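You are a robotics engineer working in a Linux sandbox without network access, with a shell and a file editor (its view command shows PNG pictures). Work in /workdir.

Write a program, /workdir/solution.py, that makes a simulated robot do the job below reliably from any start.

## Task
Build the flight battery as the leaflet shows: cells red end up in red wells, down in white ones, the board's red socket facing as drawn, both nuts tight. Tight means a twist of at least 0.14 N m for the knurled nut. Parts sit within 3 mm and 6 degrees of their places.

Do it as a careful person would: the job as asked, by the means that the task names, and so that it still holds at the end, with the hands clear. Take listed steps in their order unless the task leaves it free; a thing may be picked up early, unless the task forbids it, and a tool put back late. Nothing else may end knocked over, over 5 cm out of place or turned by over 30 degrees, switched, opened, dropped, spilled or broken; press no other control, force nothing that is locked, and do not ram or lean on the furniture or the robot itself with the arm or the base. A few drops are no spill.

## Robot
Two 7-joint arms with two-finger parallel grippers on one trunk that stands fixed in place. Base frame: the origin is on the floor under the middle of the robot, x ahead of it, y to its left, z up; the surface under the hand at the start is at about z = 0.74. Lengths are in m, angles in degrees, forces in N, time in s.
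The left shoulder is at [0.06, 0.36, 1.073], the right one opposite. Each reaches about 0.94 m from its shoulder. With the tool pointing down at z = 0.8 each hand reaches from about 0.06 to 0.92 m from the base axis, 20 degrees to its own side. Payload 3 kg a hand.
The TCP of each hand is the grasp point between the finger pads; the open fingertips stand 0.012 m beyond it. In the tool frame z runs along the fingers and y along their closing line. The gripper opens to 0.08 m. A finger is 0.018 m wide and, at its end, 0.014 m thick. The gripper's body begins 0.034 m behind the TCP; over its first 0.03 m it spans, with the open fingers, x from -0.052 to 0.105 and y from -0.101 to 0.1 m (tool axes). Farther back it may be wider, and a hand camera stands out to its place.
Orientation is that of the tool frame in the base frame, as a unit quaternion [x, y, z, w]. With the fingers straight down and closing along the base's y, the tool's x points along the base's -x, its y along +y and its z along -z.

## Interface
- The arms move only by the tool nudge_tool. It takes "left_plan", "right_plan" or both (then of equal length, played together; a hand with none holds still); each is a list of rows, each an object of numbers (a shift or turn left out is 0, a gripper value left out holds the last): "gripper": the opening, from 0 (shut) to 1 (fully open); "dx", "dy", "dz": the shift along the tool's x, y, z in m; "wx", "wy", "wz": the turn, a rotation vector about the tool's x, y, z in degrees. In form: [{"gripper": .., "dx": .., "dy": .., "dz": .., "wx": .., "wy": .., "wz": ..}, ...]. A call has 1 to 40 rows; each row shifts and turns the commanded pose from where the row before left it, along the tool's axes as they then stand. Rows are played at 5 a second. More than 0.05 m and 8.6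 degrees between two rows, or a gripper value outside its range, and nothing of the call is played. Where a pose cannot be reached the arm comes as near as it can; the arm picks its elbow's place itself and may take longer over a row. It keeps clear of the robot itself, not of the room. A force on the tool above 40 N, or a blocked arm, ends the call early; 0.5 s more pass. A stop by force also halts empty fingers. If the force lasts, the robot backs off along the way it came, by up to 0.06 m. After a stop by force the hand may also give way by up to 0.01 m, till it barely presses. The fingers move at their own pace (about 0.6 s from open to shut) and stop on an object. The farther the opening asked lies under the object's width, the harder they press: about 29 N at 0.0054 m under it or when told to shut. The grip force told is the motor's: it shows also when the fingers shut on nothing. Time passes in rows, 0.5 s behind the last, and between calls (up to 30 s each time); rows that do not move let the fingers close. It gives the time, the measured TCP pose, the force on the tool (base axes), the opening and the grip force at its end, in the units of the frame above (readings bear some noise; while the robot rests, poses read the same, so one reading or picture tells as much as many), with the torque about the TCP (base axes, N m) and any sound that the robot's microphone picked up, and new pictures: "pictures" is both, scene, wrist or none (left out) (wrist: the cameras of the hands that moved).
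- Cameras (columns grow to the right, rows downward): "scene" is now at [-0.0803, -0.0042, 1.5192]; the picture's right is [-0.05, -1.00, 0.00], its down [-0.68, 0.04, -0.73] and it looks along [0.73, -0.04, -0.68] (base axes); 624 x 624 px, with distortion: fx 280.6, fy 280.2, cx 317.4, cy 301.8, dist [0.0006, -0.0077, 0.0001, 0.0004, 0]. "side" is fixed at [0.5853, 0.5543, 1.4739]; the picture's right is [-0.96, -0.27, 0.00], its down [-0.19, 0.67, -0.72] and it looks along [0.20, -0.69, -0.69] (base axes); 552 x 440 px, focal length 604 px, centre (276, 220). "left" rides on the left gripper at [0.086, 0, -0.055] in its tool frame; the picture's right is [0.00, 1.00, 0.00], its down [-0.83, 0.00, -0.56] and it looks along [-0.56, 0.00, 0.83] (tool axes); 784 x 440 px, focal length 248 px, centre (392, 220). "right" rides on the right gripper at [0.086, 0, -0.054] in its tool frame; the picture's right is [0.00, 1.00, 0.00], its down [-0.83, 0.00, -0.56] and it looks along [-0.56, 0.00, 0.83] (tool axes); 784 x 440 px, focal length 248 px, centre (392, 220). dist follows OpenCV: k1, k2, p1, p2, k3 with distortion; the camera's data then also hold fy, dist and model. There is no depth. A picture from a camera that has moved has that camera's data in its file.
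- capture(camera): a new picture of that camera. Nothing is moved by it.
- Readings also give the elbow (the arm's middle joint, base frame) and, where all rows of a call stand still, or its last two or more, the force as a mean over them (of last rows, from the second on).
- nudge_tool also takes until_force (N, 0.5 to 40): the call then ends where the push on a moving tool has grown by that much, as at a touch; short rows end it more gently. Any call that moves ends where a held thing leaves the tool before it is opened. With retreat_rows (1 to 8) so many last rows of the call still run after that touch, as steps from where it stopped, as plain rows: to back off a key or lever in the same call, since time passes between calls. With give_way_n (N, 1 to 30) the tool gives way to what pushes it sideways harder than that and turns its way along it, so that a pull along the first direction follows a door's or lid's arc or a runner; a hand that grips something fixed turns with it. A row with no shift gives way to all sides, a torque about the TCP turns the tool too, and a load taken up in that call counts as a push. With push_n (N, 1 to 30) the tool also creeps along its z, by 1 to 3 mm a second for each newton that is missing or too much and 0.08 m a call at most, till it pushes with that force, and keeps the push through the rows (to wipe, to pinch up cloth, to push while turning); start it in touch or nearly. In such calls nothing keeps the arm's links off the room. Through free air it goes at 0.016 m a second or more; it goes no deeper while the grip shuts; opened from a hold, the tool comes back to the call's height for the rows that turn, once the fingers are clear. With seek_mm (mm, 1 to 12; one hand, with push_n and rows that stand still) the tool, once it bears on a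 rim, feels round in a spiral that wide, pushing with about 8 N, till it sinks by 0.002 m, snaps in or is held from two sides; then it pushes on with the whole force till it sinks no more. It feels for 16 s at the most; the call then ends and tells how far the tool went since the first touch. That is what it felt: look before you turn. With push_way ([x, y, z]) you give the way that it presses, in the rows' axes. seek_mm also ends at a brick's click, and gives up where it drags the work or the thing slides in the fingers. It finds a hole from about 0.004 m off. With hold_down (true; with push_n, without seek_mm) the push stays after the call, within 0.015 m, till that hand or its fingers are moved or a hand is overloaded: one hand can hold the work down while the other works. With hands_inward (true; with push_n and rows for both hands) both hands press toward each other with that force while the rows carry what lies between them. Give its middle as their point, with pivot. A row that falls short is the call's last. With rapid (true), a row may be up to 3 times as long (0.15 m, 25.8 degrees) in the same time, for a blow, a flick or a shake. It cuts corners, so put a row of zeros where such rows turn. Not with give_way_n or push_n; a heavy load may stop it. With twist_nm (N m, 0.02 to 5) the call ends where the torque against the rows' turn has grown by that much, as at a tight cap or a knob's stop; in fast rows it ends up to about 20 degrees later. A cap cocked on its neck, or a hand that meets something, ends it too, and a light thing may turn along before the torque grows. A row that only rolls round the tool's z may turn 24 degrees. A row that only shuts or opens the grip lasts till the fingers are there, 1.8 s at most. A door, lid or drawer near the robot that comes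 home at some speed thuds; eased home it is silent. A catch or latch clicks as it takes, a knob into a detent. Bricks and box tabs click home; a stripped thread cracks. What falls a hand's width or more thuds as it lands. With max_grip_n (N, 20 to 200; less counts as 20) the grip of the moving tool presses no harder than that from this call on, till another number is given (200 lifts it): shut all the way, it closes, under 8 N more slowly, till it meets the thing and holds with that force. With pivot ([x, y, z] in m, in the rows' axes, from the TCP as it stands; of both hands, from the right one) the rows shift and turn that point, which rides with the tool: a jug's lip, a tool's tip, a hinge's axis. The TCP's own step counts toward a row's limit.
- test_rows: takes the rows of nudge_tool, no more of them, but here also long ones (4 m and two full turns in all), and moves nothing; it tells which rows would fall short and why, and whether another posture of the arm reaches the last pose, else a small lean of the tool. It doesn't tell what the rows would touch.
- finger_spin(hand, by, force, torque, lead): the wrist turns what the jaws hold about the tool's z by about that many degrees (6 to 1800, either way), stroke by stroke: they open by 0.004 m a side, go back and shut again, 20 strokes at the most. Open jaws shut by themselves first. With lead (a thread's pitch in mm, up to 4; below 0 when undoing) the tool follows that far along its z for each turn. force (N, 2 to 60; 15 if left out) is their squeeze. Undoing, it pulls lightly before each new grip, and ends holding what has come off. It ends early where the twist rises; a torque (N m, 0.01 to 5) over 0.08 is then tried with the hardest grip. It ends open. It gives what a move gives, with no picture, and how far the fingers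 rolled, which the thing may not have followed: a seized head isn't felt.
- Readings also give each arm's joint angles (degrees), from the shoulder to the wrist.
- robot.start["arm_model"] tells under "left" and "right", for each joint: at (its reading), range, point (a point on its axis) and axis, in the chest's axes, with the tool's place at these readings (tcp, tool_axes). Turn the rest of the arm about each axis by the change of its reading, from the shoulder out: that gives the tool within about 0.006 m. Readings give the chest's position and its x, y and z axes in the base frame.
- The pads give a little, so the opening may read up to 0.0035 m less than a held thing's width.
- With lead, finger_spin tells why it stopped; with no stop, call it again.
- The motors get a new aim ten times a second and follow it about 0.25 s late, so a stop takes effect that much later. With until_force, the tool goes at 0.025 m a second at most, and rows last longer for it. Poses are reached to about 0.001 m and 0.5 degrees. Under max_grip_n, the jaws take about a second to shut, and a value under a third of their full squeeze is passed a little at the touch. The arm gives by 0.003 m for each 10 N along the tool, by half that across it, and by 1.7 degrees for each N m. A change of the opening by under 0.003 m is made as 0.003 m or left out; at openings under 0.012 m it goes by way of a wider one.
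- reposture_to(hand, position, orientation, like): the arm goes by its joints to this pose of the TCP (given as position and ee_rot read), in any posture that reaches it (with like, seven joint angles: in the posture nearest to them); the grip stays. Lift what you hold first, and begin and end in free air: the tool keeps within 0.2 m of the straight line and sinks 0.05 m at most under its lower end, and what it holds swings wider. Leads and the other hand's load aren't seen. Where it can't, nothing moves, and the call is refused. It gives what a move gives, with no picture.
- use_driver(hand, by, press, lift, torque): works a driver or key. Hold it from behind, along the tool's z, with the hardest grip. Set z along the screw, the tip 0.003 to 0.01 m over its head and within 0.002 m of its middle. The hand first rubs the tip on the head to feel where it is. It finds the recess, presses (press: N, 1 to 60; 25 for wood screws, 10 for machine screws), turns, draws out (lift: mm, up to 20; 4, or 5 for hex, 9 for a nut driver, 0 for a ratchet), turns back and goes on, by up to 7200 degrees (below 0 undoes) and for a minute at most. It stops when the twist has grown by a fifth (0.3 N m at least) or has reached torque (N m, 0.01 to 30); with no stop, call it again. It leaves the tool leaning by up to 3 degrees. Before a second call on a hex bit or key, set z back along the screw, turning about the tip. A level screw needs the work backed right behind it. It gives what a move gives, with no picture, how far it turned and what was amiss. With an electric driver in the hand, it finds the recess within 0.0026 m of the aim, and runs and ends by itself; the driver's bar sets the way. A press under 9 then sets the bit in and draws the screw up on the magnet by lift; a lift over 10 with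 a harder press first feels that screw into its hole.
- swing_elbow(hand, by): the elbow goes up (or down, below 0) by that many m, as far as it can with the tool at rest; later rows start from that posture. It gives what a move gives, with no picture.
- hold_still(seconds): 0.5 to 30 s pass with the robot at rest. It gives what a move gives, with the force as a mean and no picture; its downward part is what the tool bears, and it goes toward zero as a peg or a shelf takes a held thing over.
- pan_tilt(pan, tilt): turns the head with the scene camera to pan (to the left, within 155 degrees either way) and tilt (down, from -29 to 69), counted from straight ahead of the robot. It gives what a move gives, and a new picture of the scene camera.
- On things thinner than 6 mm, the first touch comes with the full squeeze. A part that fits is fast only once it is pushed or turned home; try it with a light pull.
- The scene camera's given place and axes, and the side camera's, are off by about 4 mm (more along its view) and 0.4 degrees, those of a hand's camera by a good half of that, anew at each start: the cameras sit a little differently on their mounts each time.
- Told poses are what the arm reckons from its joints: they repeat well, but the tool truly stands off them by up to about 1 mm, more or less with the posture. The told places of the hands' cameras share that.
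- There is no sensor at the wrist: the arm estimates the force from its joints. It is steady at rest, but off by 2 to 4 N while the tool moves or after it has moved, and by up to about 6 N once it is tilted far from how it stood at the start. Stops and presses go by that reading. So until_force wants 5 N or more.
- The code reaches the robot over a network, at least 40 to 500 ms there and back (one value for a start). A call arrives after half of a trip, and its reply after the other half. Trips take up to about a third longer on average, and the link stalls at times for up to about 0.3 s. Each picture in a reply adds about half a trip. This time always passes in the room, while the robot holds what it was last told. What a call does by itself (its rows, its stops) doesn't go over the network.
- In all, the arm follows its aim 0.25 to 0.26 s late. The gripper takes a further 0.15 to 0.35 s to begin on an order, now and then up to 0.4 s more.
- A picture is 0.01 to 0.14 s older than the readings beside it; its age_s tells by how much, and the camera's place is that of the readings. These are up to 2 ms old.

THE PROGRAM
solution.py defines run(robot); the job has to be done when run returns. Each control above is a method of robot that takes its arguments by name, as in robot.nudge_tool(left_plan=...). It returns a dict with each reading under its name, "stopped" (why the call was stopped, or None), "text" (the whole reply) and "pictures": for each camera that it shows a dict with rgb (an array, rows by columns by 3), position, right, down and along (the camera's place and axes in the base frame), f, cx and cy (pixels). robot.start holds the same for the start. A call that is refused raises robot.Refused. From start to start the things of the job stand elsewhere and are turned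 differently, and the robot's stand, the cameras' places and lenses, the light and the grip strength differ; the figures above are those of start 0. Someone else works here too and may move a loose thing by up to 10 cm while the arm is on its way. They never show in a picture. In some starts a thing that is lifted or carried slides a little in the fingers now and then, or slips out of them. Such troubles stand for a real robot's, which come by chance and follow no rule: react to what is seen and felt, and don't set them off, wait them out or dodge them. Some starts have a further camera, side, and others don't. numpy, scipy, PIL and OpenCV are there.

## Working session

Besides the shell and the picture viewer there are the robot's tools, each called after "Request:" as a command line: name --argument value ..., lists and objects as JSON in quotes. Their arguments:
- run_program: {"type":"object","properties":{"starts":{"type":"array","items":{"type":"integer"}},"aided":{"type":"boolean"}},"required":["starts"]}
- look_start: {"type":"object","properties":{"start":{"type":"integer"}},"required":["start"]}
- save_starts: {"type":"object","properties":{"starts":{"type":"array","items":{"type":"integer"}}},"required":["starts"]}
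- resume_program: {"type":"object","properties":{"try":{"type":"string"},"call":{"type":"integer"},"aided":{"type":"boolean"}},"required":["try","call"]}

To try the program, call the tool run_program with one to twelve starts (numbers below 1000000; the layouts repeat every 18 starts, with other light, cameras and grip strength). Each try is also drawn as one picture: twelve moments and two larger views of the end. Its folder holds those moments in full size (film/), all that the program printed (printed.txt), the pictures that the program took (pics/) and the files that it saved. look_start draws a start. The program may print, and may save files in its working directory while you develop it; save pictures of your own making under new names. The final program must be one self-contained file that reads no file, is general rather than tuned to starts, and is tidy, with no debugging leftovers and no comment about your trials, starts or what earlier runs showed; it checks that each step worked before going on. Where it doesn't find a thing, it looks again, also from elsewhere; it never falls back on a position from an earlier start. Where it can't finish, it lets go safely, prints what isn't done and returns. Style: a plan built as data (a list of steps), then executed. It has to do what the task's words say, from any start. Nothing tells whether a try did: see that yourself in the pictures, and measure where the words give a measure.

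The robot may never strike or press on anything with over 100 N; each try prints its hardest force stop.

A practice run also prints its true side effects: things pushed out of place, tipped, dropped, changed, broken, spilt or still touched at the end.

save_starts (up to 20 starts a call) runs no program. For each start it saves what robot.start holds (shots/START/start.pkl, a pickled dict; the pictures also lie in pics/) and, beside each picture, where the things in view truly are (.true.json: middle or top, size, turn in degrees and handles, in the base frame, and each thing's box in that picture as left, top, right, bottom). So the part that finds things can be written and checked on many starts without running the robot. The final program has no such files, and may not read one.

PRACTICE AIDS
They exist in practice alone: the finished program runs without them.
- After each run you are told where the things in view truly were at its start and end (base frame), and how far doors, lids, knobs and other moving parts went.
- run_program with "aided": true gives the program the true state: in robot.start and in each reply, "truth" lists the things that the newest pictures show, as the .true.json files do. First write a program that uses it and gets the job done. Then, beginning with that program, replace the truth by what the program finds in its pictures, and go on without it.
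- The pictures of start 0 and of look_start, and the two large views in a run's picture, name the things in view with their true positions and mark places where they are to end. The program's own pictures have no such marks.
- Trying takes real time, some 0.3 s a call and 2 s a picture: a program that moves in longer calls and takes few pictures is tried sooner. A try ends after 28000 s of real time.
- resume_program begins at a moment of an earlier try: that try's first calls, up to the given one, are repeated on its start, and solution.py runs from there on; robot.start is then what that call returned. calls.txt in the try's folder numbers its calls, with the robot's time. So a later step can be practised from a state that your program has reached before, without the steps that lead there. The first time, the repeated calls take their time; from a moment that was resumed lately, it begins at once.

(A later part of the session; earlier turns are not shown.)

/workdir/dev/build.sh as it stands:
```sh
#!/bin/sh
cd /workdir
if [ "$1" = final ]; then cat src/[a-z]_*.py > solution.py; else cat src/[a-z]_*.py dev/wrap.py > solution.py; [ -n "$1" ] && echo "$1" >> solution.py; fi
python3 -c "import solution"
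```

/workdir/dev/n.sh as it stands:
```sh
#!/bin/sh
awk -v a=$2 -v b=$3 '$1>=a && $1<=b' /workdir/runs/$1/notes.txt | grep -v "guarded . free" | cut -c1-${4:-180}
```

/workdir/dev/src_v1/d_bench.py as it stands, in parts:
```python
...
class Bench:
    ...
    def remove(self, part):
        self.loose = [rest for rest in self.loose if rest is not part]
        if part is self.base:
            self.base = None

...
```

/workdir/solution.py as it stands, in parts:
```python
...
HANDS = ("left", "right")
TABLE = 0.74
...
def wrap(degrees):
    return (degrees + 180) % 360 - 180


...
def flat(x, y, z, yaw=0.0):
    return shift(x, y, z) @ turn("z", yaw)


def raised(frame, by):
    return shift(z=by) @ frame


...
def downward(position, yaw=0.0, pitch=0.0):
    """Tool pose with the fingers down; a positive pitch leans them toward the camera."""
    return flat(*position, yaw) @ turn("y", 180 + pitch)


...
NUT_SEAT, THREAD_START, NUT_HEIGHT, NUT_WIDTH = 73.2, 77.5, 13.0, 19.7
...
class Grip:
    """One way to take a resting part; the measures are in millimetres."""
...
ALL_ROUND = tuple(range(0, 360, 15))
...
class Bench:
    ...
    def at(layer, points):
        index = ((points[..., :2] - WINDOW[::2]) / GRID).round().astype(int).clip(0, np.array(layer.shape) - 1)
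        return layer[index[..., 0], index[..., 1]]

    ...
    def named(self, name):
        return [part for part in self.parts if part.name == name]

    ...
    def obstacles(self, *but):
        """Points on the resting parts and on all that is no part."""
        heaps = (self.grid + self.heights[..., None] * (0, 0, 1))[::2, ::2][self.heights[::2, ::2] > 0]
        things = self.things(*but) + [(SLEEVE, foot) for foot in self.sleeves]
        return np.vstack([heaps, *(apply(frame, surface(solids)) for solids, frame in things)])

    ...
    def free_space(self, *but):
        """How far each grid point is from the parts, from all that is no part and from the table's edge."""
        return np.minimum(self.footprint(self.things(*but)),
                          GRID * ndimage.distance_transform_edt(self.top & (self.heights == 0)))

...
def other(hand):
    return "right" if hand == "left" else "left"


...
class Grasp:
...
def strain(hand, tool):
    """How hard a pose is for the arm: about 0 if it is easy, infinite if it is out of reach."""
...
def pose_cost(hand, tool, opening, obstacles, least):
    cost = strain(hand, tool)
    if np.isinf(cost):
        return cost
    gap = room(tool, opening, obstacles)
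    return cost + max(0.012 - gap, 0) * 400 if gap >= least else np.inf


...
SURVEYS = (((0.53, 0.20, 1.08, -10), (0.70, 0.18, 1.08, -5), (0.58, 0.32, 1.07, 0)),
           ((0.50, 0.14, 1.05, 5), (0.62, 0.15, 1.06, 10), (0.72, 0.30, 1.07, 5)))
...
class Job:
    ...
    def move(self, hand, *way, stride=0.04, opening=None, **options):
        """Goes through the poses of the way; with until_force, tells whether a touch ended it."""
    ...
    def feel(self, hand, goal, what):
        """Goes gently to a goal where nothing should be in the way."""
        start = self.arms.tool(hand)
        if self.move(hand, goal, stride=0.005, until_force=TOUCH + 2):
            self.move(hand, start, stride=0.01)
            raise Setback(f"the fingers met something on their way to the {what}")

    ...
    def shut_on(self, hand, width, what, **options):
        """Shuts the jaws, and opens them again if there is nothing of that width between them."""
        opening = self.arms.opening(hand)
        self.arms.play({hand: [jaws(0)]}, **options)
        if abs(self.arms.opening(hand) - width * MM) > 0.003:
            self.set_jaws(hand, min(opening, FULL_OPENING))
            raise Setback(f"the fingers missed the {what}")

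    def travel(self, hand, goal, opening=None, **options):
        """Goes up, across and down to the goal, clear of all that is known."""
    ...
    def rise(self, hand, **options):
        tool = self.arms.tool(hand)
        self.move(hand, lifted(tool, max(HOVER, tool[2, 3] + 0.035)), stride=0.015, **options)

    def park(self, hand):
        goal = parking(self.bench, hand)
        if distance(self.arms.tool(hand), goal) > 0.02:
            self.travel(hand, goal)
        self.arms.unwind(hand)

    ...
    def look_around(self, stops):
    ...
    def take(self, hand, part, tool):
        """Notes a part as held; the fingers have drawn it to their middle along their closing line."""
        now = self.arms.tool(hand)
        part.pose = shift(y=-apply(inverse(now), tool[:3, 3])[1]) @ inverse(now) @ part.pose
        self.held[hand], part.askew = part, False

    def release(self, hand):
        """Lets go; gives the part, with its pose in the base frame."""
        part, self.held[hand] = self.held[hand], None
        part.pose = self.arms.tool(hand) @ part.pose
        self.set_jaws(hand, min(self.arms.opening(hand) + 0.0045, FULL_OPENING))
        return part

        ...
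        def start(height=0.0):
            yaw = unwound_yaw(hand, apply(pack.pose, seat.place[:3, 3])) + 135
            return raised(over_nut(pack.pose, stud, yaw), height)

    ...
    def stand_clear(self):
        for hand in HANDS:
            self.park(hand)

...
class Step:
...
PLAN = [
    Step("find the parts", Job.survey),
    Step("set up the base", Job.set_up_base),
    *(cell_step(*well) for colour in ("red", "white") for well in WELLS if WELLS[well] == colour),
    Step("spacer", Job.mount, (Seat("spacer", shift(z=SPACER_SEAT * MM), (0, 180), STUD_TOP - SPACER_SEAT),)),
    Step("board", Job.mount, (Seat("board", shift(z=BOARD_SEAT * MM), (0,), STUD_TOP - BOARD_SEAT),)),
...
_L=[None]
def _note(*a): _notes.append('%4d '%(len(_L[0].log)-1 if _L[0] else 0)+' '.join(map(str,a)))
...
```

Request:
run_program --starts '[106,96,97,98,99,100,101,102,103,104,105,107]' --aided true

```text
start 106: the program ran to its end; ended at 814 s after 357 calls; force stops 0; side effects: none; picture: runs/031_start106/film.png
truly, at the start (base frame, m): pack base middle [0.601, -0.149, 0.78], turned -82.0 degrees; flight cell middle [0.591, 0.094, 0.776], turned -15.0 degrees; flight cell middle [0.632, 0.084, 0.776], turned 35.0 degrees; flight cell middle [0.602, 0.135, 0.776], turned 85.0 degrees; flight cell middle [0.642, 0.124, 0.776], turned 135.0 degrees; flight cell middle [0.612, 0.176, 0.776], turned -175.0 degrees; flight cell middle [0.653, 0.165, 0.776], turned -125.0 degrees; cell spacer middle [0.903, -0.156, 0.746], turned -63.0 degrees; contact board middle [0.665, -0.035, 0.748], turned 120.0 degrees; knurled nut middle [0.758, -0.259, 0.746], turned -71.0 degrees; knurled nut middle [0.75, -0.208, 0.746], turned -42.0 degrees; cell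 holder middle [0.622, 0.13, 0.748], turned -15.0 degrees; flight battery leaflet middle [0.921, 0.108, 0.873], turned -44.0 degrees
truly, at the end (base frame, m): pack base middle [0.539, -0.045, 0.78], turned -85.0 degrees; flight cell middle [0.556, -0.044, 0.777], turned -38.0 degrees; flight cell middle [0.522, -0.047, 0.777], turned 26.0 degrees; flight cell middle [0.524, -0.071, 0.777], turned 77.0 degrees; flight cell middle [0.519, -0.023, 0.777], turned 110.0 degrees; flight cell middle [0.554, -0.02, 0.777], turned 146.0 degrees; flight cell middle [0.559, -0.067, 0.778], turned -160.0 degrees; cell spacer middle [0.539, -0.045, 0.806], turned -85.0 degrees; contact board middle [0.539, -0.045, 0.82], turned -85.0 degrees; knurled nut middle [0.544, -0.093, 0.82], turned 141.0 degrees; knurled nut middle [0.535, 0.003, 0.819], turned 128.0 degrees; cell holder middle [0.622, 0.13, 0.748], turned -15.0 degrees
78 cell red end down in the well at (24, 17.5): the cell slipped out of the left hand
96 cell red end down in the well at (24, 17.5): the cell slipped out of the left hand
357 The flight battery is built.

start 96: the program ran to its end; ended at 699 s after 331 calls; force stops 0; side effects: none; picture: runs/031_start96/film.png
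truly, at the start (base frame, m): 
truly, at the end (base frame, m): pack base middle [0.709, -0.046, 0.78], turned 99.0 degrees; flight cell middle [0.731, -0.067, 0.777], turned -137.0 degrees; flight cell middle [0.727, -0.043, 0.777], turned -69.0 degrees; flight cell middle [0.723, -0.02, 0.777], turned 58.0 degrees; flight cell middle [0.692, -0.049, 0.777], turned 21.0 degrees; flight cell middle [0.696, -0.072, 0.777], turned 85.0 degrees; flight cell middle [0.689, -0.025, 0.777], turned -115.0 degrees; cell spacer middle [0.71, -0.046, 0.805], turned -81.0 degrees; contact board middle [0.71, -0.046, 0.82], turned 99.0 degrees; knurled nut middle [0.717, -0.094, 0.82], turned 180.0 degrees; knurled nut middle [0.702, 0.001, 0.82], turned -171.0 degrees; receiver middle [0.72, -0.425, 0.767], turned -90.0 degrees; timer cover middle [0.725, -0.6, 0.78], turned -90.0 degrees; card holder middle [0.72, -0.425, 0.747], turned -90.0 degrees; cell holder middle [0.681, 0.202, 0.748], turned -95.0 degrees
94 spacer: the spacer is not where it was
331 The flight battery is built.

start 97: the program ran to its end; ended at 795 s after 364 calls; force stops 0; side effects: none; picture: runs/031_start97/film.png
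truly, at the start (base frame, m): 
truly, at the end (base frame, m): pack base middle [0.712, 0.001, 0.78], turned -103.0 degrees; flight cell middle [0.701, 0.029, 0.777], turned -154.0 degrees; flight cell middle [0.695, 0.005, 0.777], turned -70.0 degrees; flight cell middle [0.724, -0.026, 0.777], turned -7.0 degrees; flight cell middle [0.729, -0.002, 0.777], turned 89.0 degrees; flight cell middle [0.734, 0.021, 0.777], turned 49.0 degrees; flight cell middle [0.69, -0.018, 0.777], turned 98.0 degrees; cell spacer middle [0.713, 0.001, 0.805], turned 77.0 degrees; contact board middle [0.713, 0.001, 0.82], turned -102.0 degrees; knurled nut middle [0.723, 0.048, 0.82], turned -84.0 degrees; knurled nut middle [0.702, -0.046, 0.82], turned 82.0 degrees; receiver middle [0.72, -0.475, 0.767], turned -90.0 degrees; card holder middle [0.72, -0.475, 0.747], turned -90.0 degrees; timer cover middle [0.725, -0.65, 0.78], turned -90.0 degrees; cell holder middle [0.655, 0.157, 0.748], turned -78.0 degrees
45 cell red end up in the well at (0, 17.5): the cell slipped out of the left hand
57 cell red end up in the well at (0, 17.5): the cell is not where it was
189 screw nut 2 on: the nut slipped out of the right hand
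364 The flight battery is built.

start 98: the program ran to its end; ended at 716 s after 319 calls; force stops 0; side effects: none; picture: runs/031_start98/film.png
truly, at the start (base frame, m): 
truly, at the end (base frame, m): pack base middle [0.651, -0.001, 0.78], turned 68.0 degrees; flight cell middle [0.634, 0.005, 0.777], turned -132.0 degrees; flight cell middle [0.626, -0.017, 0.777], turned -113.0 degrees; flight cell middle [0.676, 0.014, 0.777], turned -64.0 degrees; flight cell middle [0.644, 0.028, 0.777], turned -60.0 degrees; flight cell middle [0.667, -0.008, 0.777], turned 53.0 degrees; flight cell middle [0.658, -0.03, 0.777], turned 85.0 degrees; cell spacer middle [0.651, -0.001, 0.805], turned 68.0 degrees; contact board middle [0.651, -0.001, 0.82], turned 68.0 degrees; knurled nut middle [0.633, -0.046, 0.82], turned 158.0 degrees; knurled nut middle [0.669, 0.043, 0.82], turned -74.0 degrees; receiver middle [0.72, -0.425, 0.767], turned -90.0 degrees; timer cover middle [0.725, -0.6, 0.78], turned -90.0 degrees; card holder middle [0.72, -0.425, 0.747], turned -90.0 degrees; cell holder middle [0.72, 0.26, 0.748], turned -82.0 degrees
319 The flight battery is built.

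start 99: the program ran to its end; ended at 740 s after 341 calls; force stops 0; side effects: none; picture: runs/031_start99/film.png
truly, at the start (base frame, m): 
truly, at the end (base frame, m): pack base middle [0.626, -0.002, 0.78], turned -89.0 degrees; flight cell middle [0.608, 0.022, 0.777], turned -44.0 degrees; flight cell middle [0.643, 0.022, 0.777], turned -53.0 degrees; flight cell middle [0.609, -0.027, 0.777], turned -73.0 degrees; flight cell middle [0.643, -0.002, 0.777], turned 1.0 degrees; flight cell middle [0.608, -0.003, 0.777], turned 98.0 degrees; flight cell middle [0.644, -0.026, 0.777], turned -125.0 degrees; cell spacer middle [0.626, -0.002, 0.805], turned 91.0 degrees; contact board middle [0.626, -0.003, 0.82], turned -89.0 degrees; knurled nut middle [0.625, 0.046, 0.82], turned -37.0 degrees; knurled nut middle [0.626, -0.05, 0.82], turned 132.0 degrees; receiver middle [0.72, -0.475, 0.767], turned -90.0 degrees; card holder middle [0.72, -0.475, 0.747], turned -90.0 degrees; timer cover middle [0.725, -0.65, 0.78], turned -90.0 degrees
36 cell red end up in the well at (24, -17.5): the cell slipped out of the left hand
341 The flight battery is built.

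start 100: the program ran to its end; ended at 861 s after 315 calls; force stops 0; side effects: none; picture: runs/031_start100/film.png
truly, at the start (base frame, m): pack base middle [0.783, 0.119, 0.78], turned -75.0 degrees; flight cell middle [0.587, 0.289, 0.772], turned -53.0 degrees; flight cell middle [0.723, 0.272, 0.776], turned -71.0 degrees; flight cell middle [0.78, 0.286, 0.776], turned -21.0 degrees; flight cell middle [0.759, 0.25, 0.776], turned 29.0 degrees; flight cell middle [0.816, 0.265, 0.776], turned 79.0 degrees; flight cell middle [0.795, 0.229, 0.776], turned 129.0 degrees; cell spacer middle [0.763, -0.038, 0.746], turned -22.0 degrees; contact board middle [0.647, -0.198, 0.748], turned 172.0 degrees; knurled nut middle [0.632, -0.031, 0.746], turned -101.0 degrees; knurled nut middle [0.651, 0.166, 0.746], turned -7.0 degrees; cell holder middle [0.77, 0.268, 0.748], turned -121.0 degrees; receiver middle [0.72, -0.325, 0.767], turned -90.0 degrees
truly, at the end (base frame, m): pack base middle [0.664, 0.045, 0.78], turned -115.0 degrees; flight cell middle [0.658, 0.074, 0.777], turned -106.0 degrees; flight cell middle [0.648, 0.053, 0.777], turned -141.0 degrees; flight cell middle [0.638, 0.031, 0.777], turned -149.0 degrees; flight cell middle [0.679, 0.038, 0.777], turned -28.0 degrees; flight cell middle [0.689, 0.06, 0.777], turned -51.0 degrees; flight cell middle [0.669, 0.016, 0.777], turned -124.0 degrees; cell spacer middle [0.663, 0.045, 0.805], turned -115.0 degrees; contact board middle [0.663, 0.045, 0.82], turned -115.0 degrees; knurled nut middle [0.643, 0.001, 0.82], turned -128.0 degrees; knurled nut middle [0.684, 0.088, 0.82], turned -132.0 degrees; timer cover middle [0.725, -0.5, 0.78], turned -90.0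 degrees; receiver middle [0.72, -0.325, 0.767], turned -90.0 degrees; card holder middle [0.72, -0.325, 0.747], turned -90.0 degrees; cell holder middle [0.77, 0.268, 0.748], turned -121.0 degrees; lap timer leaflet middle [1.014, -0.5, 0.873], turned -90.0 degrees
315 The flight battery is built.

start 101: the program ran to its end; ended at 732 s after 326 calls; force stops 0; side effects: none; picture: runs/031_start101/film.png
truly, at the start (base frame, m): 
truly, at the end (base frame, m): pack base middle [0.632, 0.141, 0.78], turned -86.0 degrees; flight cell middle [0.613, 0.163, 0.777], turned -130.0 degrees; flight cell middle [0.615, 0.14, 0.777], turned -67.0 degrees; flight cell middle [0.616, 0.116, 0.777], turned 59.0 degrees; flight cell middle [0.65, 0.142, 0.777], turned 3.0 degrees; flight cell middle [0.648, 0.166, 0.777], turned 83.0 degrees; flight cell middle [0.651, 0.118, 0.777], turned -67.0 degrees; cell spacer middle [0.632, 0.141, 0.805], turned -86.0 degrees; contact board middle [0.632, 0.14, 0.82], turned -86.0 degrees; knurled nut middle [0.629, 0.189, 0.82], turned 111.0 degrees; knurled nut middle [0.636, 0.093, 0.82], turned -58.0 degrees; timer cover middle [0.725, -0.5, 0.78], turned -90.0 degrees; receiver middle [0.72, -0.325, 0.767], turned -90.0 degrees; card holder middle [0.72, -0.325, 0.747], turned -90.0 degrees; lap timer leaflet middle [1.014, -0.5, 0.873], turned -90.0 degrees
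326 The flight battery is built.

start 102: the program ran to its end; ended at 739 s after 317 calls; force stops 0; side effects: none; picture: runs/031_start102/film.png
truly, at the start (base frame, m): pack base middle [0.603, -0.043, 0.78], turned -93.0 degrees; flight cell middle [0.663, 0.146, 0.776], turned -66.0 degrees; flight cell middle [0.679, 0.107, 0.776], turned -16.0 degrees; flight cell middle [0.701, 0.163, 0.776], turned 34.0 degrees; flight cell middle [0.718, 0.124, 0.776], turned 84.0 degrees; flight cell middle [0.739, 0.18, 0.776], turned 134.0 degrees; flight cell middle [0.756, 0.141, 0.776], turned -176.0 degrees; cell spacer middle [0.842, -0.338, 0.746], turned -89.0 degrees; contact board middle [0.782, -0.087, 0.748], turned -81.0 degrees; knurled nut middle [0.589, -0.287, 0.746], turned -150.0 degrees; knurled nut middle [0.674, -0.291, 0.746], turned 126.0 degrees; cell holder middle [0.709, 0.144, 0.748], turned -66.0 degrees
truly, at the end (base frame, m): pack base middle [0.632, -0.017, 0.78], turned -72.0 degrees; flight cell middle [0.608, 0.001, 0.777], turned -33.0 degrees; flight cell middle [0.641, 0.011, 0.777], turned -28.0 degrees; flight cell middle [0.622, -0.045, 0.777], turned -9.0 degrees; flight cell middle [0.648, -0.012, 0.777], turned 29.0 degrees; flight cell middle [0.615, -0.022, 0.777], turned 121.0 degrees; flight cell middle [0.656, -0.035, 0.777], turned -136.0 degrees; cell spacer middle [0.631, -0.017, 0.805], turned -72.0 degrees; contact board middle [0.631, -0.017, 0.82], turned -72.0 degrees; knurled nut middle [0.617, 0.029, 0.82], turned 124.0 degrees; knurled nut middle [0.647, -0.063, 0.82], turned -165.0 degrees; receiver middle [0.72, -0.525, 0.767], turned -90.0 degrees; card holder middle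 [0.72, -0.525, 0.747], turned -90.0 degrees; timer cover middle [0.725, -0.7, 0.78], turned -90.0 degrees
317 The flight battery is built.

start 103: the program ran to its end; ended at 739 s after 268 calls; force stops 1, the hardest at 48 N; side effects: none; picture: runs/031_start103/film.png
truly, at the start (base frame, m): 
truly, at the end (base frame, m): pack base middle [0.722, -0.003, 0.798], turned -99.0 degrees; flight cell middle [0.739, -0.006, 0.821], turned 170.0 degrees; flight cell middle [0.739, -0.005, 0.797], turned -5.0 degrees; flight cell middle [0.738, -0.008, 0.773], turned -6.0 degrees; flight cell middle [0.704, 0.0, 0.797], turned -9.0 degrees; flight cell middle [0.704, -0.001, 0.821], turned -177.0 degrees; flight cell middle [0.704, -0.001, 0.773], turned 170.0 degrees; cell spacer middle [0.726, 0.026, 0.796], turned -98.0 degrees; contact board middle [0.728, 0.04, 0.797], turned 83.0 degrees; knurled nut middle [0.661, -0.003, 0.75], turned -38.0 degrees; knurled nut middle [0.728, 0.039, 0.844], turned -11.0 degrees; receiver middle [0.72, -0.475, 0.767], turned -90.0 degrees; card holder middle [0.72, -0.475, 0.747], turned -90.0 degrees; timer cover middle [0.725, -0.65, 0.78], turned -90.0 degrees; cell holder middle [0.726, 0.205, 0.748], turned -80.0 degrees
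156 screw nut 2 on: the nut slipped out of the right hand
174 screw nut 2 on: the fingers missed the nut
186 screw nut 2 on: the nut is not where it was
198 screw nut 2 on: the nut is not where it was
211 screw nut 2 on: the nut is not where it was
229 screw nut 2 on: the right arm fell short
242 screw nut 2 on: the base is nowhere to be seen
251 screw nut 2 on: the base is nowhere to be seen
260 screw nut 2 on: the base is nowhere to be seen
268 screw nut 2 on: the base is nowhere to be seen
268 Not done: screw nut 2 on; tighten nut 1; tighten nut 2; hands clear

start 104: the program ran to its end; ended at 727 s after 334 calls; force stops 0; side effects: none; picture: runs/031_start104/film.png
truly, at the start (base frame, m): 
truly, at the end (base frame, m): pack base middle [0.627, -0.009, 0.78], turned -92.0 degrees; flight cell middle [0.611, 0.015, 0.777], turned -144.0 degrees; flight cell middle [0.61, -0.008, 0.777], turned -108.0 degrees; flight cell middle [0.644, -0.01, 0.777], turned -59.0 degrees; flight cell middle [0.609, -0.032, 0.777], turned 9.0 degrees; flight cell middle [0.645, 0.014, 0.777], turned 73.0 degrees; flight cell middle [0.644, -0.034, 0.777], turned -97.0 degrees; cell spacer middle [0.627, -0.009, 0.805], turned -92.0 degrees; contact board middle [0.627, -0.009, 0.82], turned -92.0 degrees; knurled nut middle [0.629, 0.039, 0.82], turned 142.0 degrees; knurled nut middle [0.625, -0.057, 0.82], turned -177.0 degrees; receiver middle [0.72, -0.525, 0.767], turned -90.0 degrees; card holder middle [0.72, -0.525, 0.747], turned -90.0 degrees; timer cover middle [0.725, -0.7, 0.78], turned -90.0 degrees
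159 screw nut 2 on: the nut slipped out of the right hand
334 The flight battery is built.

start 105: the program ran to its end; ended at 687 s after 317 calls; force stops 0; side effects: none; picture: runs/031_start105/film.png
truly, at the start (base frame, m): 
truly, at the end (base frame, m): pack base middle [0.629, 0.074, 0.78], turned 95.0 degrees; flight cell middle [0.61, 0.097, 0.777], turned 130.0 degrees; flight cell middle [0.647, 0.076, 0.777], turned -73.0 degrees; flight cell middle [0.612, 0.073, 0.777], turned -37.0 degrees; flight cell middle [0.649, 0.052, 0.777], turned 15.0 degrees; flight cell middle [0.614, 0.049, 0.777], turned 79.0 degrees; flight cell middle [0.645, 0.1, 0.777], turned 128.0 degrees; cell spacer middle [0.63, 0.074, 0.806], turned 95.0 degrees; contact board middle [0.629, 0.074, 0.82], turned 95.0 degrees; knurled nut middle [0.625, 0.122, 0.82], turned 73.0 degrees; knurled nut middle [0.633, 0.026, 0.819], turned 149.0 degrees; receiver middle [0.72, -0.425, 0.767], turned -90.0 degrees; timer cover middle [0.725, -0.6, 0.78], turned -90.0 degrees; card holder middle [0.72, -0.425, 0.747], turned -90.0 degrees; cell holder middle [0.739, 0.214, 0.748], turned -97.0 degrees
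317 The flight battery is built.

start 107: the program ran to its end; ended at 828 s after 336 calls; force stops 0; side effects: none; picture: runs/031_start107/film.png
truly, at the start (base frame, m): pack base middle [0.81, 0.132, 0.78], turned -87.0 degrees; flight cell middle [0.612, 0.29, 0.772], turned -128.0 degrees; flight cell middle [0.759, 0.314, 0.776], turned -45.0 degrees; flight cell middle [0.804, 0.353, 0.776], turned 5.0 degrees; flight cell middle [0.801, 0.311, 0.776], turned 55.0 degrees; flight cell middle [0.846, 0.349, 0.776], turned 105.0 degrees; flight cell middle [0.842, 0.307, 0.776], turned 155.0 degrees; cell spacer middle [0.639, 0.172, 0.746], turned -104.0 degrees; contact board middle [0.653, -0.016, 0.748], turned -90.0 degrees; knurled nut middle [0.681, -0.175, 0.746], turned -77.0 degrees; knurled nut middle [0.653, -0.216, 0.746], turned -175.0 degrees; receiver middle [0.72, -0.325, 0.767], turned -90.0 degrees; card holder middle [0.72, -0.325, 0.747], turned -90.0 degrees
truly, at the end (base frame, m): pack base middle [0.763, 0.001, 0.78], turned -93.0 degrees; flight cell middle [0.747, 0.026, 0.777], turned -175.0 degrees; flight cell middle [0.745, 0.002, 0.777], turned -93.0 degrees; flight cell middle [0.78, -0.001, 0.777], turned -40.0 degrees; flight cell middle [0.744, -0.022, 0.777], turned 7.0 degrees; flight cell middle [0.781, 0.023, 0.777], turned 73.0 degrees; flight cell middle [0.778, -0.025, 0.777], turned -50.0 degrees; cell spacer middle [0.762, 0.0, 0.805], turned -94.0 degrees; contact board middle [0.763, 0.0, 0.82], turned -94.0 degrees; knurled nut middle [0.76, -0.047, 0.82], turned -46.0 degrees; knurled nut middle [0.766, 0.048, 0.82], turned -39.0 degrees; timer cover middle [0.725, -0.5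, 0.78], turned -90.0 degrees; receiver middle [0.72, -0.325, 0.767], turned -90.0 degrees; card holder middle [0.72, -0.325, 0.747], turned -90.0 degrees; cell holder middle [0.802, 0.332, 0.748], turned -95.0 degrees; lap timer leaflet middle [1.014, -0.5, 0.873], turned -90.0 degrees
84 cell red end down in the well at (24, 17.5): the right hand can't put the cell in as it holds it
336 The flight battery is built.
```

```bash
cd /workdir/dev; ./n.sh 031_start103 150 232 190; python3 t38.py 031
```

```text
 151   locate nut q1.00 n32/1  [614.9 -43.6 740. ] y-0.0 t[0. 0.] moved [ 1.   0.2 -0. ] ERR [-0.1 -0.6] foot -0.0 yaw 135.0 tilt 0
 151  grasp right nut 6 x 0.0 w 19.7 tips 3.5 yaw 15 pitch 0
 154  took w 18.5 N 25.7
 155    text heard: thud
 156 PRINT screw nut 2 on: the nut slipped out of the right hand
 164  survey missing [] ba0(721 -81 740 0.75) nu6~(774 -200 744 0.54)
 166   locate base q0.67 n288/1  [720.7 -80.5 740.3] y92.9 t[ 0. -0.] moved [0.2 0.2 0.3] ERR [-1.3  0.5] foot 0.3 yaw 93.0 tilt 0
 166   seated nut False q0.00 n0/4 [0. 0. 0.]
 168   locate nut q0.65 n20/20 ASKEW [ 772.7 -199.   744.6] y0.7 t[23.7 -2.9] moved [-1.6  1.5  0.7] ERR [ 48.7 -71. ] foot -69.4 yaw 20.0 tilt 0
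 168  grasp right nut 6 x 0.0 w 19.7 tips 3.5 yaw 345 pitch -16
 170   locate nut q0.62 n20/20 ASKEW [ 771.1 -198.5  745.1] y0.9 t[26.1 -3.4] moved [-1.6  0.5  0.5] ERR [ 47.1 -70.5] foot -68.9 yaw 20.0 tilt 0
 170  grasp right nut 6 x 0.0 w 19.7 tips 3.5 yaw 345 pitch -24
 174 PRINT screw nut 2 on: the fingers missed the nut
 182  survey missing [] ba0(720 -80 740 0.77) nu6~(775 -201 743 0.54)
 184   locate base q0.70 n299/1  [720.6 -80.5 740.3] y93.0 t[ 0. -0.] moved [ 0.9 -0.3  0.3] ERR [-1.4  0.5] foot 0.3 yaw 93.0 tilt 0
 184   seated nut False q0.00 n0/4 [0. 0. 0.]
 186   locate nut q0.00 n0/20 ASKEW [ 774.9 -200.6  743.5] y0.4 t[17.9 -2.2] moved [0. 0. 0.] ERR [ 50.9 -72.6] foot -70.5 yaw 20.0 tilt 0
 186  grasp right nut 6 x 0.0 w 19.7 tips 3.5 yaw 150 pitch 16
 186 PRINT screw nut 2 on: the nut is not where it was
 194  survey missing [] ba0(720 -80 740 0.76) nu6~(773 -200 743 0.54)
 196   locate base q0.67 n284/1  [720.6 -80.5 740.4] y93.0 t[ 0. -0.] moved [ 0.5 -0.3  0.4] ERR [-1.4  0.5] foot 0.4 yaw 93.0 tilt 0
 196   seated nut False q0.19 n6/4 [-0.4  0.  -5. ]
 198   locate nut q0.00 n0/20 ASKEW [ 773.  -200.4  743.5] y0.4 t[17.8 -2.4] moved [0. 0. 0.] ERR [ 49.  -72.4] foot -70.5 yaw 20.0 tilt 0
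 198  grasp right nut 6 x 0.0 w 19.7 tips 3.5 yaw 150 pitch 16
 198 PRINT screw nut 2 on: the nut is not where it was
 206  survey missing [] ba0(720 -81 740 0.76) nu6(659 3 740 0.56)
 208   locate base q0.68 n296/1  [720.8 -80.5 740.5] y92.9 t[ 0. -0.] moved [0.7 0.1 0.4] ERR [-1.2  0.5] foot 0.5 yaw 93.0 tilt 0
 208   seated nut False q0.00 n0/4 [0. 0. 0.]
 211   locate nut q0.45 n14/8  [658.7   2.7 740. ] y0.0 t[0. 0.] moved [0. 0. 0.] ERR [-2.3  5.7] foot 0.0 yaw -38.0 tilt 90
 211  grasp left nut 6 x 0.0 w 19.7 tips 3.5 yaw 285 pitch -8
 211 PRINT screw nut 2 on: the nut is not where it was
 219  survey missing [] ba0(723 -81 740 0.76) nu6~(723 -127 813 0.90)
 221   locate base q0.70 n296/1  [720.7 -80.5 740.5] y92.9 t[ 0. -0.] moved [-2.6  0.4  0.3] ERR [-1.3  0.5] foot 0.5 yaw 93.0 tilt 0
 221   seated nut False q0.19 n6/4 [-0.4 -0.1 -4.9]
 223   locate nut q1.00 n11/18 ASKEW [ 723.4 -130.7  809.7] y0.0 t[ 0.4 -5.8] moved [ 0.5 -3.5 -3.5] ERR [-0.6 -2.7] foot -4.3 yaw 20.0 tilt 0
 223  grasp right nut 6 x 0.0 w 19.7 tips 3.5 yaw 90 pitch 0
 225   locate nut q1.00 n11/3 ASKEW [ 723.3 -130.5  808.6] y0.1 t[ 1.  -6.5] moved [-0.1  0.3 -1.1] ERR [-0.7 -2.5] foot -5.4 yaw 20.0 tilt 0
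 225  grasp right nut 6 x 0.0 w 19.7 tips 3.5 yaw 90 pitch 0
 228  took w 19.8 N 25.1
 229 PRINT screw nut 2 on: the right arm fell short
 230    text stops so far: 1, the hardest at 48 N
 231    text stops so far: 1, the hardest at 48 N
 231    guarded r stop off [ -0.5   1.5 129.5] F [0.3, -0.7, 0.1]
 232    text stops so far: 1, the hardest at 48 N
103 156 NAT nut at [719. -33. 851.] -> (array([661.,  -3., 750.]), 'tilt', 90, 'd 65') |  the fingers missed the nut
104 159 NAT nut at [ 630. -162.  834.] -> (array([ 631., -186.,  746.]), 'tilt', 0, 'd 24') | 
106 78 NAT cell at [652. 145. 837.] -> unseen | 
106 96 NAT cell at [653. 144. 839.] -> unseen | 
97 45 NAT cell at [651. 176. 859.] -> unseen |  the cell is not where it was
97 189 NAT nut at [ 689. -105.  835.] -> (array([ 683., -127.,  746.]), 'tilt', 0, 'd 23') | 
99 36 NAT cell at [613. -23. 877.] -> (array([603., -27., 788.]), 'tilt', 23, 'd 11') | 
```

View /workdir/runs/031_start103/film.png

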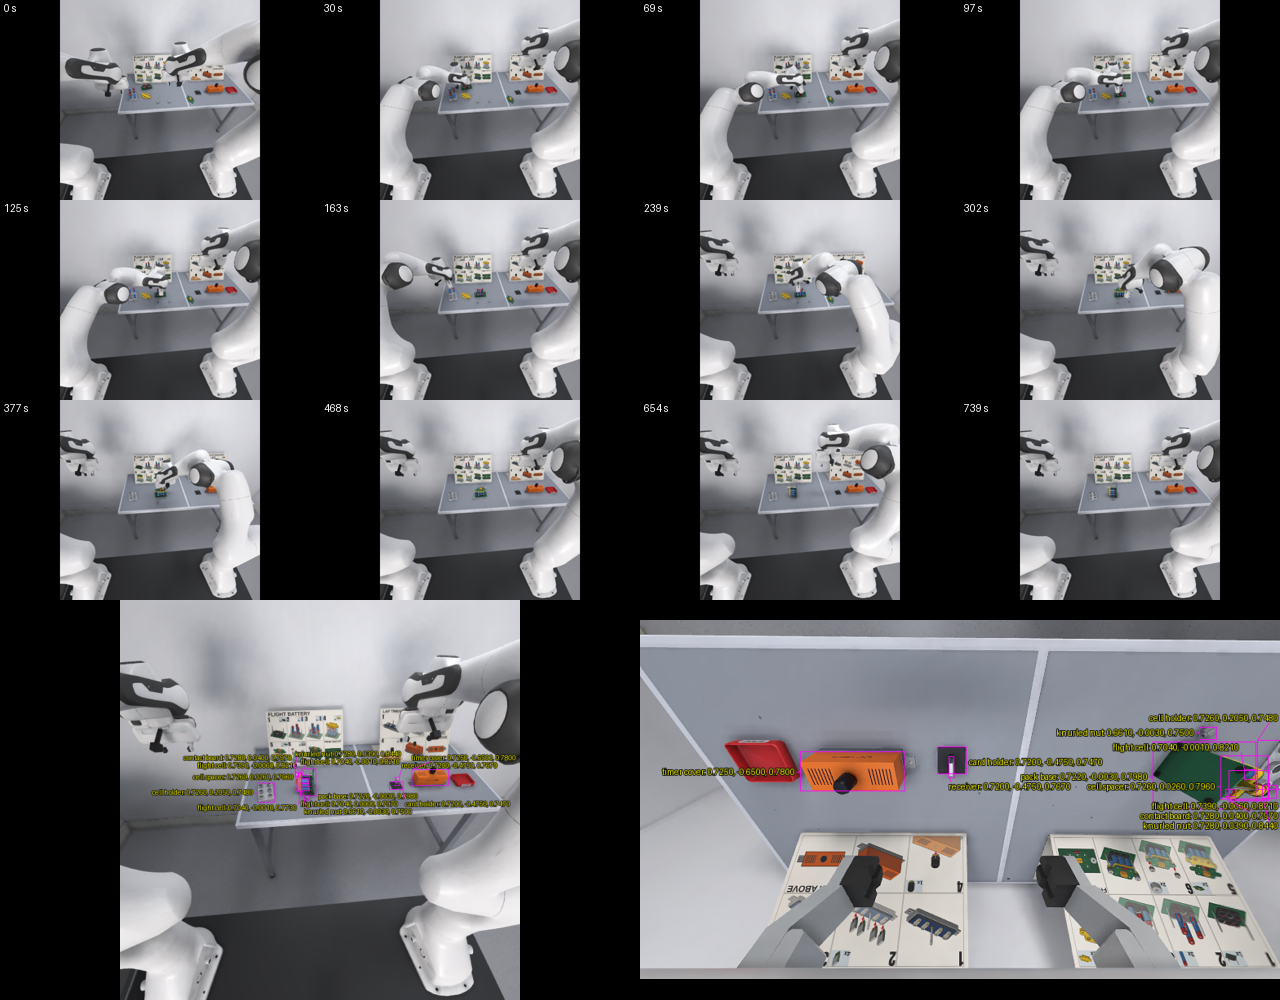

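```bash
cd /workdir/dev; cat > e4.py <<'E'

def _rim(job):
    rng=np.random.default_rng(int(abs(job.arms.robot.start['left_position'][0]*1e5)))
    b=job.bench; out=[]
    for nut in b.named('nut'):
        obs=b.obstacles(nut); G=Grip(3.5,ALL_ROUND,34,NUT_WIDTH)
        opts=[(pose_cost(h,g.tool,0.034,obs,0.004)+strain(h,g.poised),g) for h in HANDS for y in ALL_ROUND for g in [Grasp(h,nut,G,y,45)]]
        c,g=min(opts,key=lambda o:o[0]); h=g.hand
        if c==np.inf: continue
        job.park(other(h)); job.travel(h,g.poised,0.034); job.feel(h,g.tool,'nut'); job.shut_on(h,NUT_WIDTH,'nut'); b.parts.remove(nut); job.take(h,nut,g.tool)
        obs=b.obstacles(); space=b.free_space()
        for _ in range(3000):
            p=np.array([rng.uniform(0.58,0.8),rng.uniform(-0.25,0.25),TABLE+0.0195]); y=rng.uniform(-180,180); T=downward(p,y,-32)
            if b.at(space,p)>0.03 and pose_cost(h,T,0.03,obs,0.002)<9 and strain(h,raised(T,0.1))<9: break
        job.travel(h,raised(T,0.03)); job.move(h,T,stride=0.004); job.release(h); job.rise(h)
        nut.pose=flat(*p[:2],TABLE); b.parts.append(nut)
        out.append((p[:2],y+180)); _note('RIM',p*1000,'top toward',wrap(y+180))
    job.stand_clear()
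    first=len(_L[0].log)
    for stops in SURVEYS: job.look_around(stops)
    _pk.dump((out,first,len(_L[0].log)),open('rim.pkl','wb'))
    job.stand_clear()
PLAN[1:]=[Step('rim',_rim)]
ATTEMPTS=2
E
./build.sh; cat e4.py >> ../solution.py; cd ..; python3 -c "import solution"
```

```text
(no output)
```

Request:
run_program --starts '[0,1,2,4,5,6,7,9,11,13,14,16]' --aided true

```text
start 0: the program ran to its end; ended at 92 s after 31 calls; force stops 0; side effects: none; picture: runs/032_start0/film.png
truly, at the start (base frame, m): 
truly, at the end (base frame, m): 
31 The flight battery is built.

start 1: the program ran to its end; ended at 130 s after 44 calls; force stops 0; side effects: none; picture: runs/032_start1/film.png
truly, at the start (base frame, m): pack base middle [0.584, -0.148, 0.78], turned -87.0 degrees; flight cell middle [0.592, 0.131, 0.772], turned -107.0 degrees; flight cell middle [0.727, 0.078, 0.776], turned -35.0 degrees; flight cell middle [0.765, 0.123, 0.776], turned 15.0 degrees; flight cell middle [0.769, 0.081, 0.776], turned 65.0 degrees; flight cell middle [0.807, 0.127, 0.776], turned 115.0 degrees; flight cell middle [0.81, 0.085, 0.776], turned 165.0 degrees; cell spacer middle [0.817, -0.363, 0.746], turned -118.0 degrees; contact board middle [0.754, -0.176, 0.748], turned -100.0 degrees; knurled nut middle [0.673, -0.404, 0.746], turned -98.0 degrees; knurled nut middle [0.651, -0.14, 0.746], turned -93.0 degrees; receiver middle [0.72, -0.525, 0.767], turned -90.0 degrees; cell holder middle [0.767, 0.102, 0.748], turned -85.0 degrees; card holder middle [0.72, -0.525, 0.747], turned -90.0 degrees
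truly, at the end (base frame, m): pack base middle [0.584, -0.148, 0.78], turned -87.0 degrees; flight cell middle [0.592, 0.131, 0.772], turned -107.0 degrees; flight cell middle [0.727, 0.078, 0.776], turned -35.0 degrees; flight cell middle [0.765, 0.123, 0.776], turned 15.0 degrees; flight cell middle [0.769, 0.081, 0.776], turned 65.0 degrees; flight cell middle [0.807, 0.127, 0.776], turned 115.0 degrees; flight cell middle [0.81, 0.085, 0.776], turned 165.0 degrees; cell spacer middle [0.817, -0.363, 0.746], turned -118.0 degrees; contact board middle [0.754, -0.176, 0.748], turned -100.0 degrees; knurled nut middle [0.689, -0.178, 0.75], turned -44.0 degrees; knurled nut middle [0.629, 0.005, 0.75], turned 62.0 degrees; receiver middle [0.72, -0.525, 0.767], turned -90.0 degrees; card holder middle [0.72, -0.525, 0.747], turned -90.0 degrees; timer cover middle [0.725, -0.7, 0.78], turned -90.0 degrees
10 rim: the fingers missed the nut
44 The flight battery is built.

start 2: the program ran to its end; ended at 93 s after 31 calls; force stops 0; side effects: none; picture: runs/032_start2/film.png
truly, at the start (base frame, m): pack base middle [0.631, -0.037, 0.78], turned 138.0 degrees; flight cell middle [0.752, 0.135, 0.776], turned -69.0 degrees; flight cell middle [0.767, 0.095, 0.776], turned -19.0 degrees; flight cell middle [0.791, 0.15, 0.776], turned 31.0 degrees; flight cell middle [0.806, 0.111, 0.776], turned 81.0 degrees; flight cell middle [0.83, 0.165, 0.776], turned 131.0 degrees; flight cell middle [0.846, 0.126, 0.776], turned -179.0 degrees; cell spacer middle [0.797, -0.016, 0.746], turned -96.0 degrees; contact board middle [0.737, -0.311, 0.748], turned 10.0 degrees; knurled nut middle [0.631, -0.238, 0.746], turned -96.0 degrees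; knurled nut middle [0.579, -0.236, 0.746], turned -33.0 degrees; cell holder middle [0.799, 0.13, 0.748], turned -69.0 degrees; receiver middle [0.72, -0.525, 0.767], turned -90.0 degrees; card holder middle [0.72, -0.525, 0.747], turned -90.0 degrees
truly, at the end (base frame, m): pack base middle [0.631, -0.037, 0.78], turned 138.0 degrees; flight cell middle [0.752, 0.135, 0.776], turned -69.0 degrees; flight cell middle [0.767, 0.095, 0.776], turned -19.0 degrees; flight cell middle [0.791, 0.15, 0.776], turned 31.0 degrees; flight cell middle [0.806, 0.111, 0.776], turned 81.0 degrees; flight cell middle [0.83, 0.165, 0.776], turned 131.0 degrees; flight cell middle [0.846, 0.126, 0.776], turned -179.0 degrees; cell spacer middle [0.797, -0.016, 0.746], turned -96.0 degrees; contact board middle [0.737, -0.311, 0.748], turned 10.0 degrees; knurled nut middle [0.732, 0.015, 0.75], turned 2.0 degrees; knurled nut middle [0.628, -0.127, 0.75], turned 9.0 degrees; receiver middle [0.72, -0.525, 0.767], turned -90.0 degrees; card holder middle [0.72, -0.525, 0.747], turned -90.0 degrees; timer cover middle [0.725, -0.7, 0.78], turned -90.0 degrees
31 The flight battery is built.

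start 4: the program ran to its end; ended at 84 s after 31 calls; force stops 0; side effects: none; picture: runs/032_start4/film.png
truly, at the start (base frame, m): pack base middle [0.644, 0.171, 0.78], turned 28.0 degrees; flight cell middle [0.667, 0.013, 0.776], turned -107.0 degrees; flight cell middle [0.655, -0.027, 0.776], turned -57.0 degrees; flight cell middle [0.707, 0.001, 0.776], turned -7.0 degrees; flight cell middle [0.695, -0.039, 0.776], turned 43.0 degrees; flight cell middle [0.747, -0.011, 0.776], turned 93.0 degrees; flight cell middle [0.735, -0.051, 0.776], turned 143.0 degrees; cell spacer middle [0.725, -0.194, 0.746], turned -104.0 degrees; contact board middle [0.681, -0.38, 0.748], turned 21.0 degrees; knurled nut middle [0.627, -0.193, 0.746], turned -16.0 degrees; knurled nut middle [0.619, -0.288, 0.746], turned -63.0 degrees
truly, at the end (base frame, m): pack base middle [0.644, 0.171, 0.78], turned 28.0 degrees; flight cell middle [0.667, 0.013, 0.776], turned -107.0 degrees; flight cell middle [0.655, -0.027, 0.776], turned -57.0 degrees; flight cell middle [0.707, 0.001, 0.776], turned -7.0 degrees; flight cell middle [0.695, -0.039, 0.776], turned 43.0 degrees; flight cell middle [0.747, -0.011, 0.776], turned 93.0 degrees; flight cell middle [0.735, -0.051, 0.776], turned 143.0 degrees; cell spacer middle [0.725, -0.194, 0.746], turned -104.0 degrees; contact board middle [0.681, -0.38, 0.748], turned 21.0 degrees; knurled nut middle [0.607, -0.123, 0.75], turned 20.0 degrees; knurled nut middle [0.793, -0.231, 0.75], turned -90.0 degrees; receiver middle [0.72, -0.525, 0.767], turned -90.0 degrees; card holder middle [0.72, -0.525, 0.747], turned -90.0 degrees; timer cover middle [0.725, -0.7, 0.78], turned -90.0 degrees
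31 The flight battery is built.

start 5: the program ran to its end; ended at 95 s after 31 calls; force stops 0; side effects: none; picture: runs/032_start5/film.png
truly, at the start (base frame, m): pack base middle [0.814, 0.15, 0.78], turned 12.0 degrees; flight cell middle [0.758, 0.33, 0.776], turned -78.0 degrees; flight cell middle [0.767, 0.289, 0.776], turned -28.0 degrees; flight cell middle [0.799, 0.339, 0.776], turned 22.0 degrees; flight cell middle [0.808, 0.298, 0.776], turned 72.0 degrees; flight cell middle [0.84, 0.348, 0.776], turned 122.0 degrees; flight cell middle [0.849, 0.307, 0.776], turned 172.0 degrees; cell spacer middle [0.606, 0.167, 0.746], turned 178.0 degrees; contact board middle [0.716, -0.091, 0.748], turned -92.0 degrees; knurled nut middle [0.616, -0.022, 0.746], turned -167.0 degrees; knurled nut middle [0.709, -0.002, 0.746], turned 145.0 degrees; receiver middle [0.72, -0.325, 0.767], turned -90.0 degrees; card holder middle [0.72, -0.325, 0.747], turned -90.0 degrees
truly, at the end (base frame, m): pack base middle [0.814, 0.15, 0.78], turned 12.0 degrees; flight cell middle [0.758, 0.33, 0.776], turned -78.0 degrees; flight cell middle [0.767, 0.289, 0.776], turned -28.0 degrees; flight cell middle [0.799, 0.339, 0.776], turned 22.0 degrees; flight cell middle [0.808, 0.298, 0.776], turned 72.0 degrees; flight cell middle [0.84, 0.348, 0.776], turned 122.0 degrees; flight cell middle [0.849, 0.307, 0.776], turned 172.0 degrees; cell spacer middle [0.606, 0.167, 0.746], turned 178.0 degrees; contact board middle [0.716, -0.091, 0.748], turned -92.0 degrees; knurled nut middle [0.778, -0.019, 0.75], turned -167.0 degrees; knurled nut middle [0.655, 0.255, 0.75], turned -58.0 degrees; timer cover middle [0.725, -0.5, 0.78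], turned -90.0 degrees; receiver middle [0.72, -0.325, 0.767], turned -90.0 degrees; card holder middle [0.72, -0.325, 0.747], turned -90.0 degrees; cell holder middle [0.804, 0.318, 0.748], turned -78.0 degrees; lap timer leaflet middle [1.014, -0.5, 0.873], turned -90.0 degrees
31 The flight battery is built.

start 6: the program ran to its end; ended at 96 s after 31 calls; force stops 0; side effects: none; picture: runs/032_start6/film.png
truly, at the start (base frame, m): 
truly, at the end (base frame, m): 
31 The flight battery is built.

start 7: the program ran to its end; ended at 88 s after 31 calls; force stops 0; side effects: none; picture: runs/032_start7/film.png
truly, at the start (base frame, m): 
truly, at the end (base frame, m): 
31 The flight battery is built.

start 9: the program ran to its end; ended at 75 s after 23 calls; force stops 0; side effects: none; picture: runs/032_start9/film.png
truly, at the start (base frame, m): 
truly, at the end (base frame, m): 
23 The flight battery is built.

start 11: the program ran to its end; ended at 100 s after 31 calls; force stops 0; side effects: none; picture: runs/032_start11/film.png
truly, at the start (base frame, m): 
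truly, at the end (base frame, m): 
31 The flight battery is built.

start 13: the program ran to its end; ended at 81 s after 30 calls; force stops 0; side effects: none; picture: runs/032_start13/film.png
truly, at the start (base frame, m): 
truly, at the end (base frame, m): 
30 The flight battery is built.

start 14: the program ran to its end; ended at 126 s after 43 calls; force stops 0; side effects: none; picture: runs/032_start14/film.png
truly, at the start (base frame, m): 
truly, at the end (base frame, m): 
10 rim: the fingers missed the nut
43 The flight battery is built.

start 16: the program ran to its end; ended at 82 s after 31 calls; force stops 0; side effects: none; picture: runs/032_start16/film.png
truly, at the start (base frame, m): pack base middle [0.601, -0.149, 0.78], turned -82.0 degrees; flight cell middle [0.591, 0.095, 0.776], turned -15.0 degrees; flight cell middle [0.632, 0.084, 0.776], turned 35.0 degrees; flight cell middle [0.602, 0.135, 0.776], turned 85.0 degrees; flight cell middle [0.642, 0.125, 0.776], turned 135.0 degrees; flight cell middle [0.612, 0.176, 0.776], turned -175.0 degrees; flight cell middle [0.653, 0.165, 0.776], turned -125.0 degrees; cell spacer middle [0.903, -0.156, 0.746], turned -63.0 degrees; contact board middle [0.665, -0.035, 0.748], turned 120.0 degrees; knurled nut middle [0.759, -0.258, 0.746], turned -71.0 degrees; knurled nut middle [0.75, -0.208, 0.746], turned -42.0 degrees; cell holder middle [0.622, 0.13, 0.748], turned -15.0 degrees
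truly, at the end (base frame, m): pack base middle [0.601, -0.149, 0.78], turned -82.0 degrees; flight cell middle [0.591, 0.095, 0.776], turned -15.0 degrees; flight cell middle [0.632, 0.084, 0.776], turned 35.0 degrees; flight cell middle [0.602, 0.135, 0.776], turned 85.0 degrees; flight cell middle [0.642, 0.125, 0.776], turned 135.0 degrees; flight cell middle [0.612, 0.176, 0.776], turned -175.0 degrees; flight cell middle [0.653, 0.165, 0.776], turned -125.0 degrees; cell spacer middle [0.903, -0.156, 0.746], turned -63.0 degrees; contact board middle [0.665, -0.035, 0.748], turned 120.0 degrees; knurled nut middle [0.805, 0.028, 0.75], turned -51.0 degrees; knurled nut middle [0.721, -0.116, 0.75], turned 25.0 degrees; cell holder middle [0.622, 0.13, 0.748], turned -15.0 degrees
31 The flight battery is built.
```

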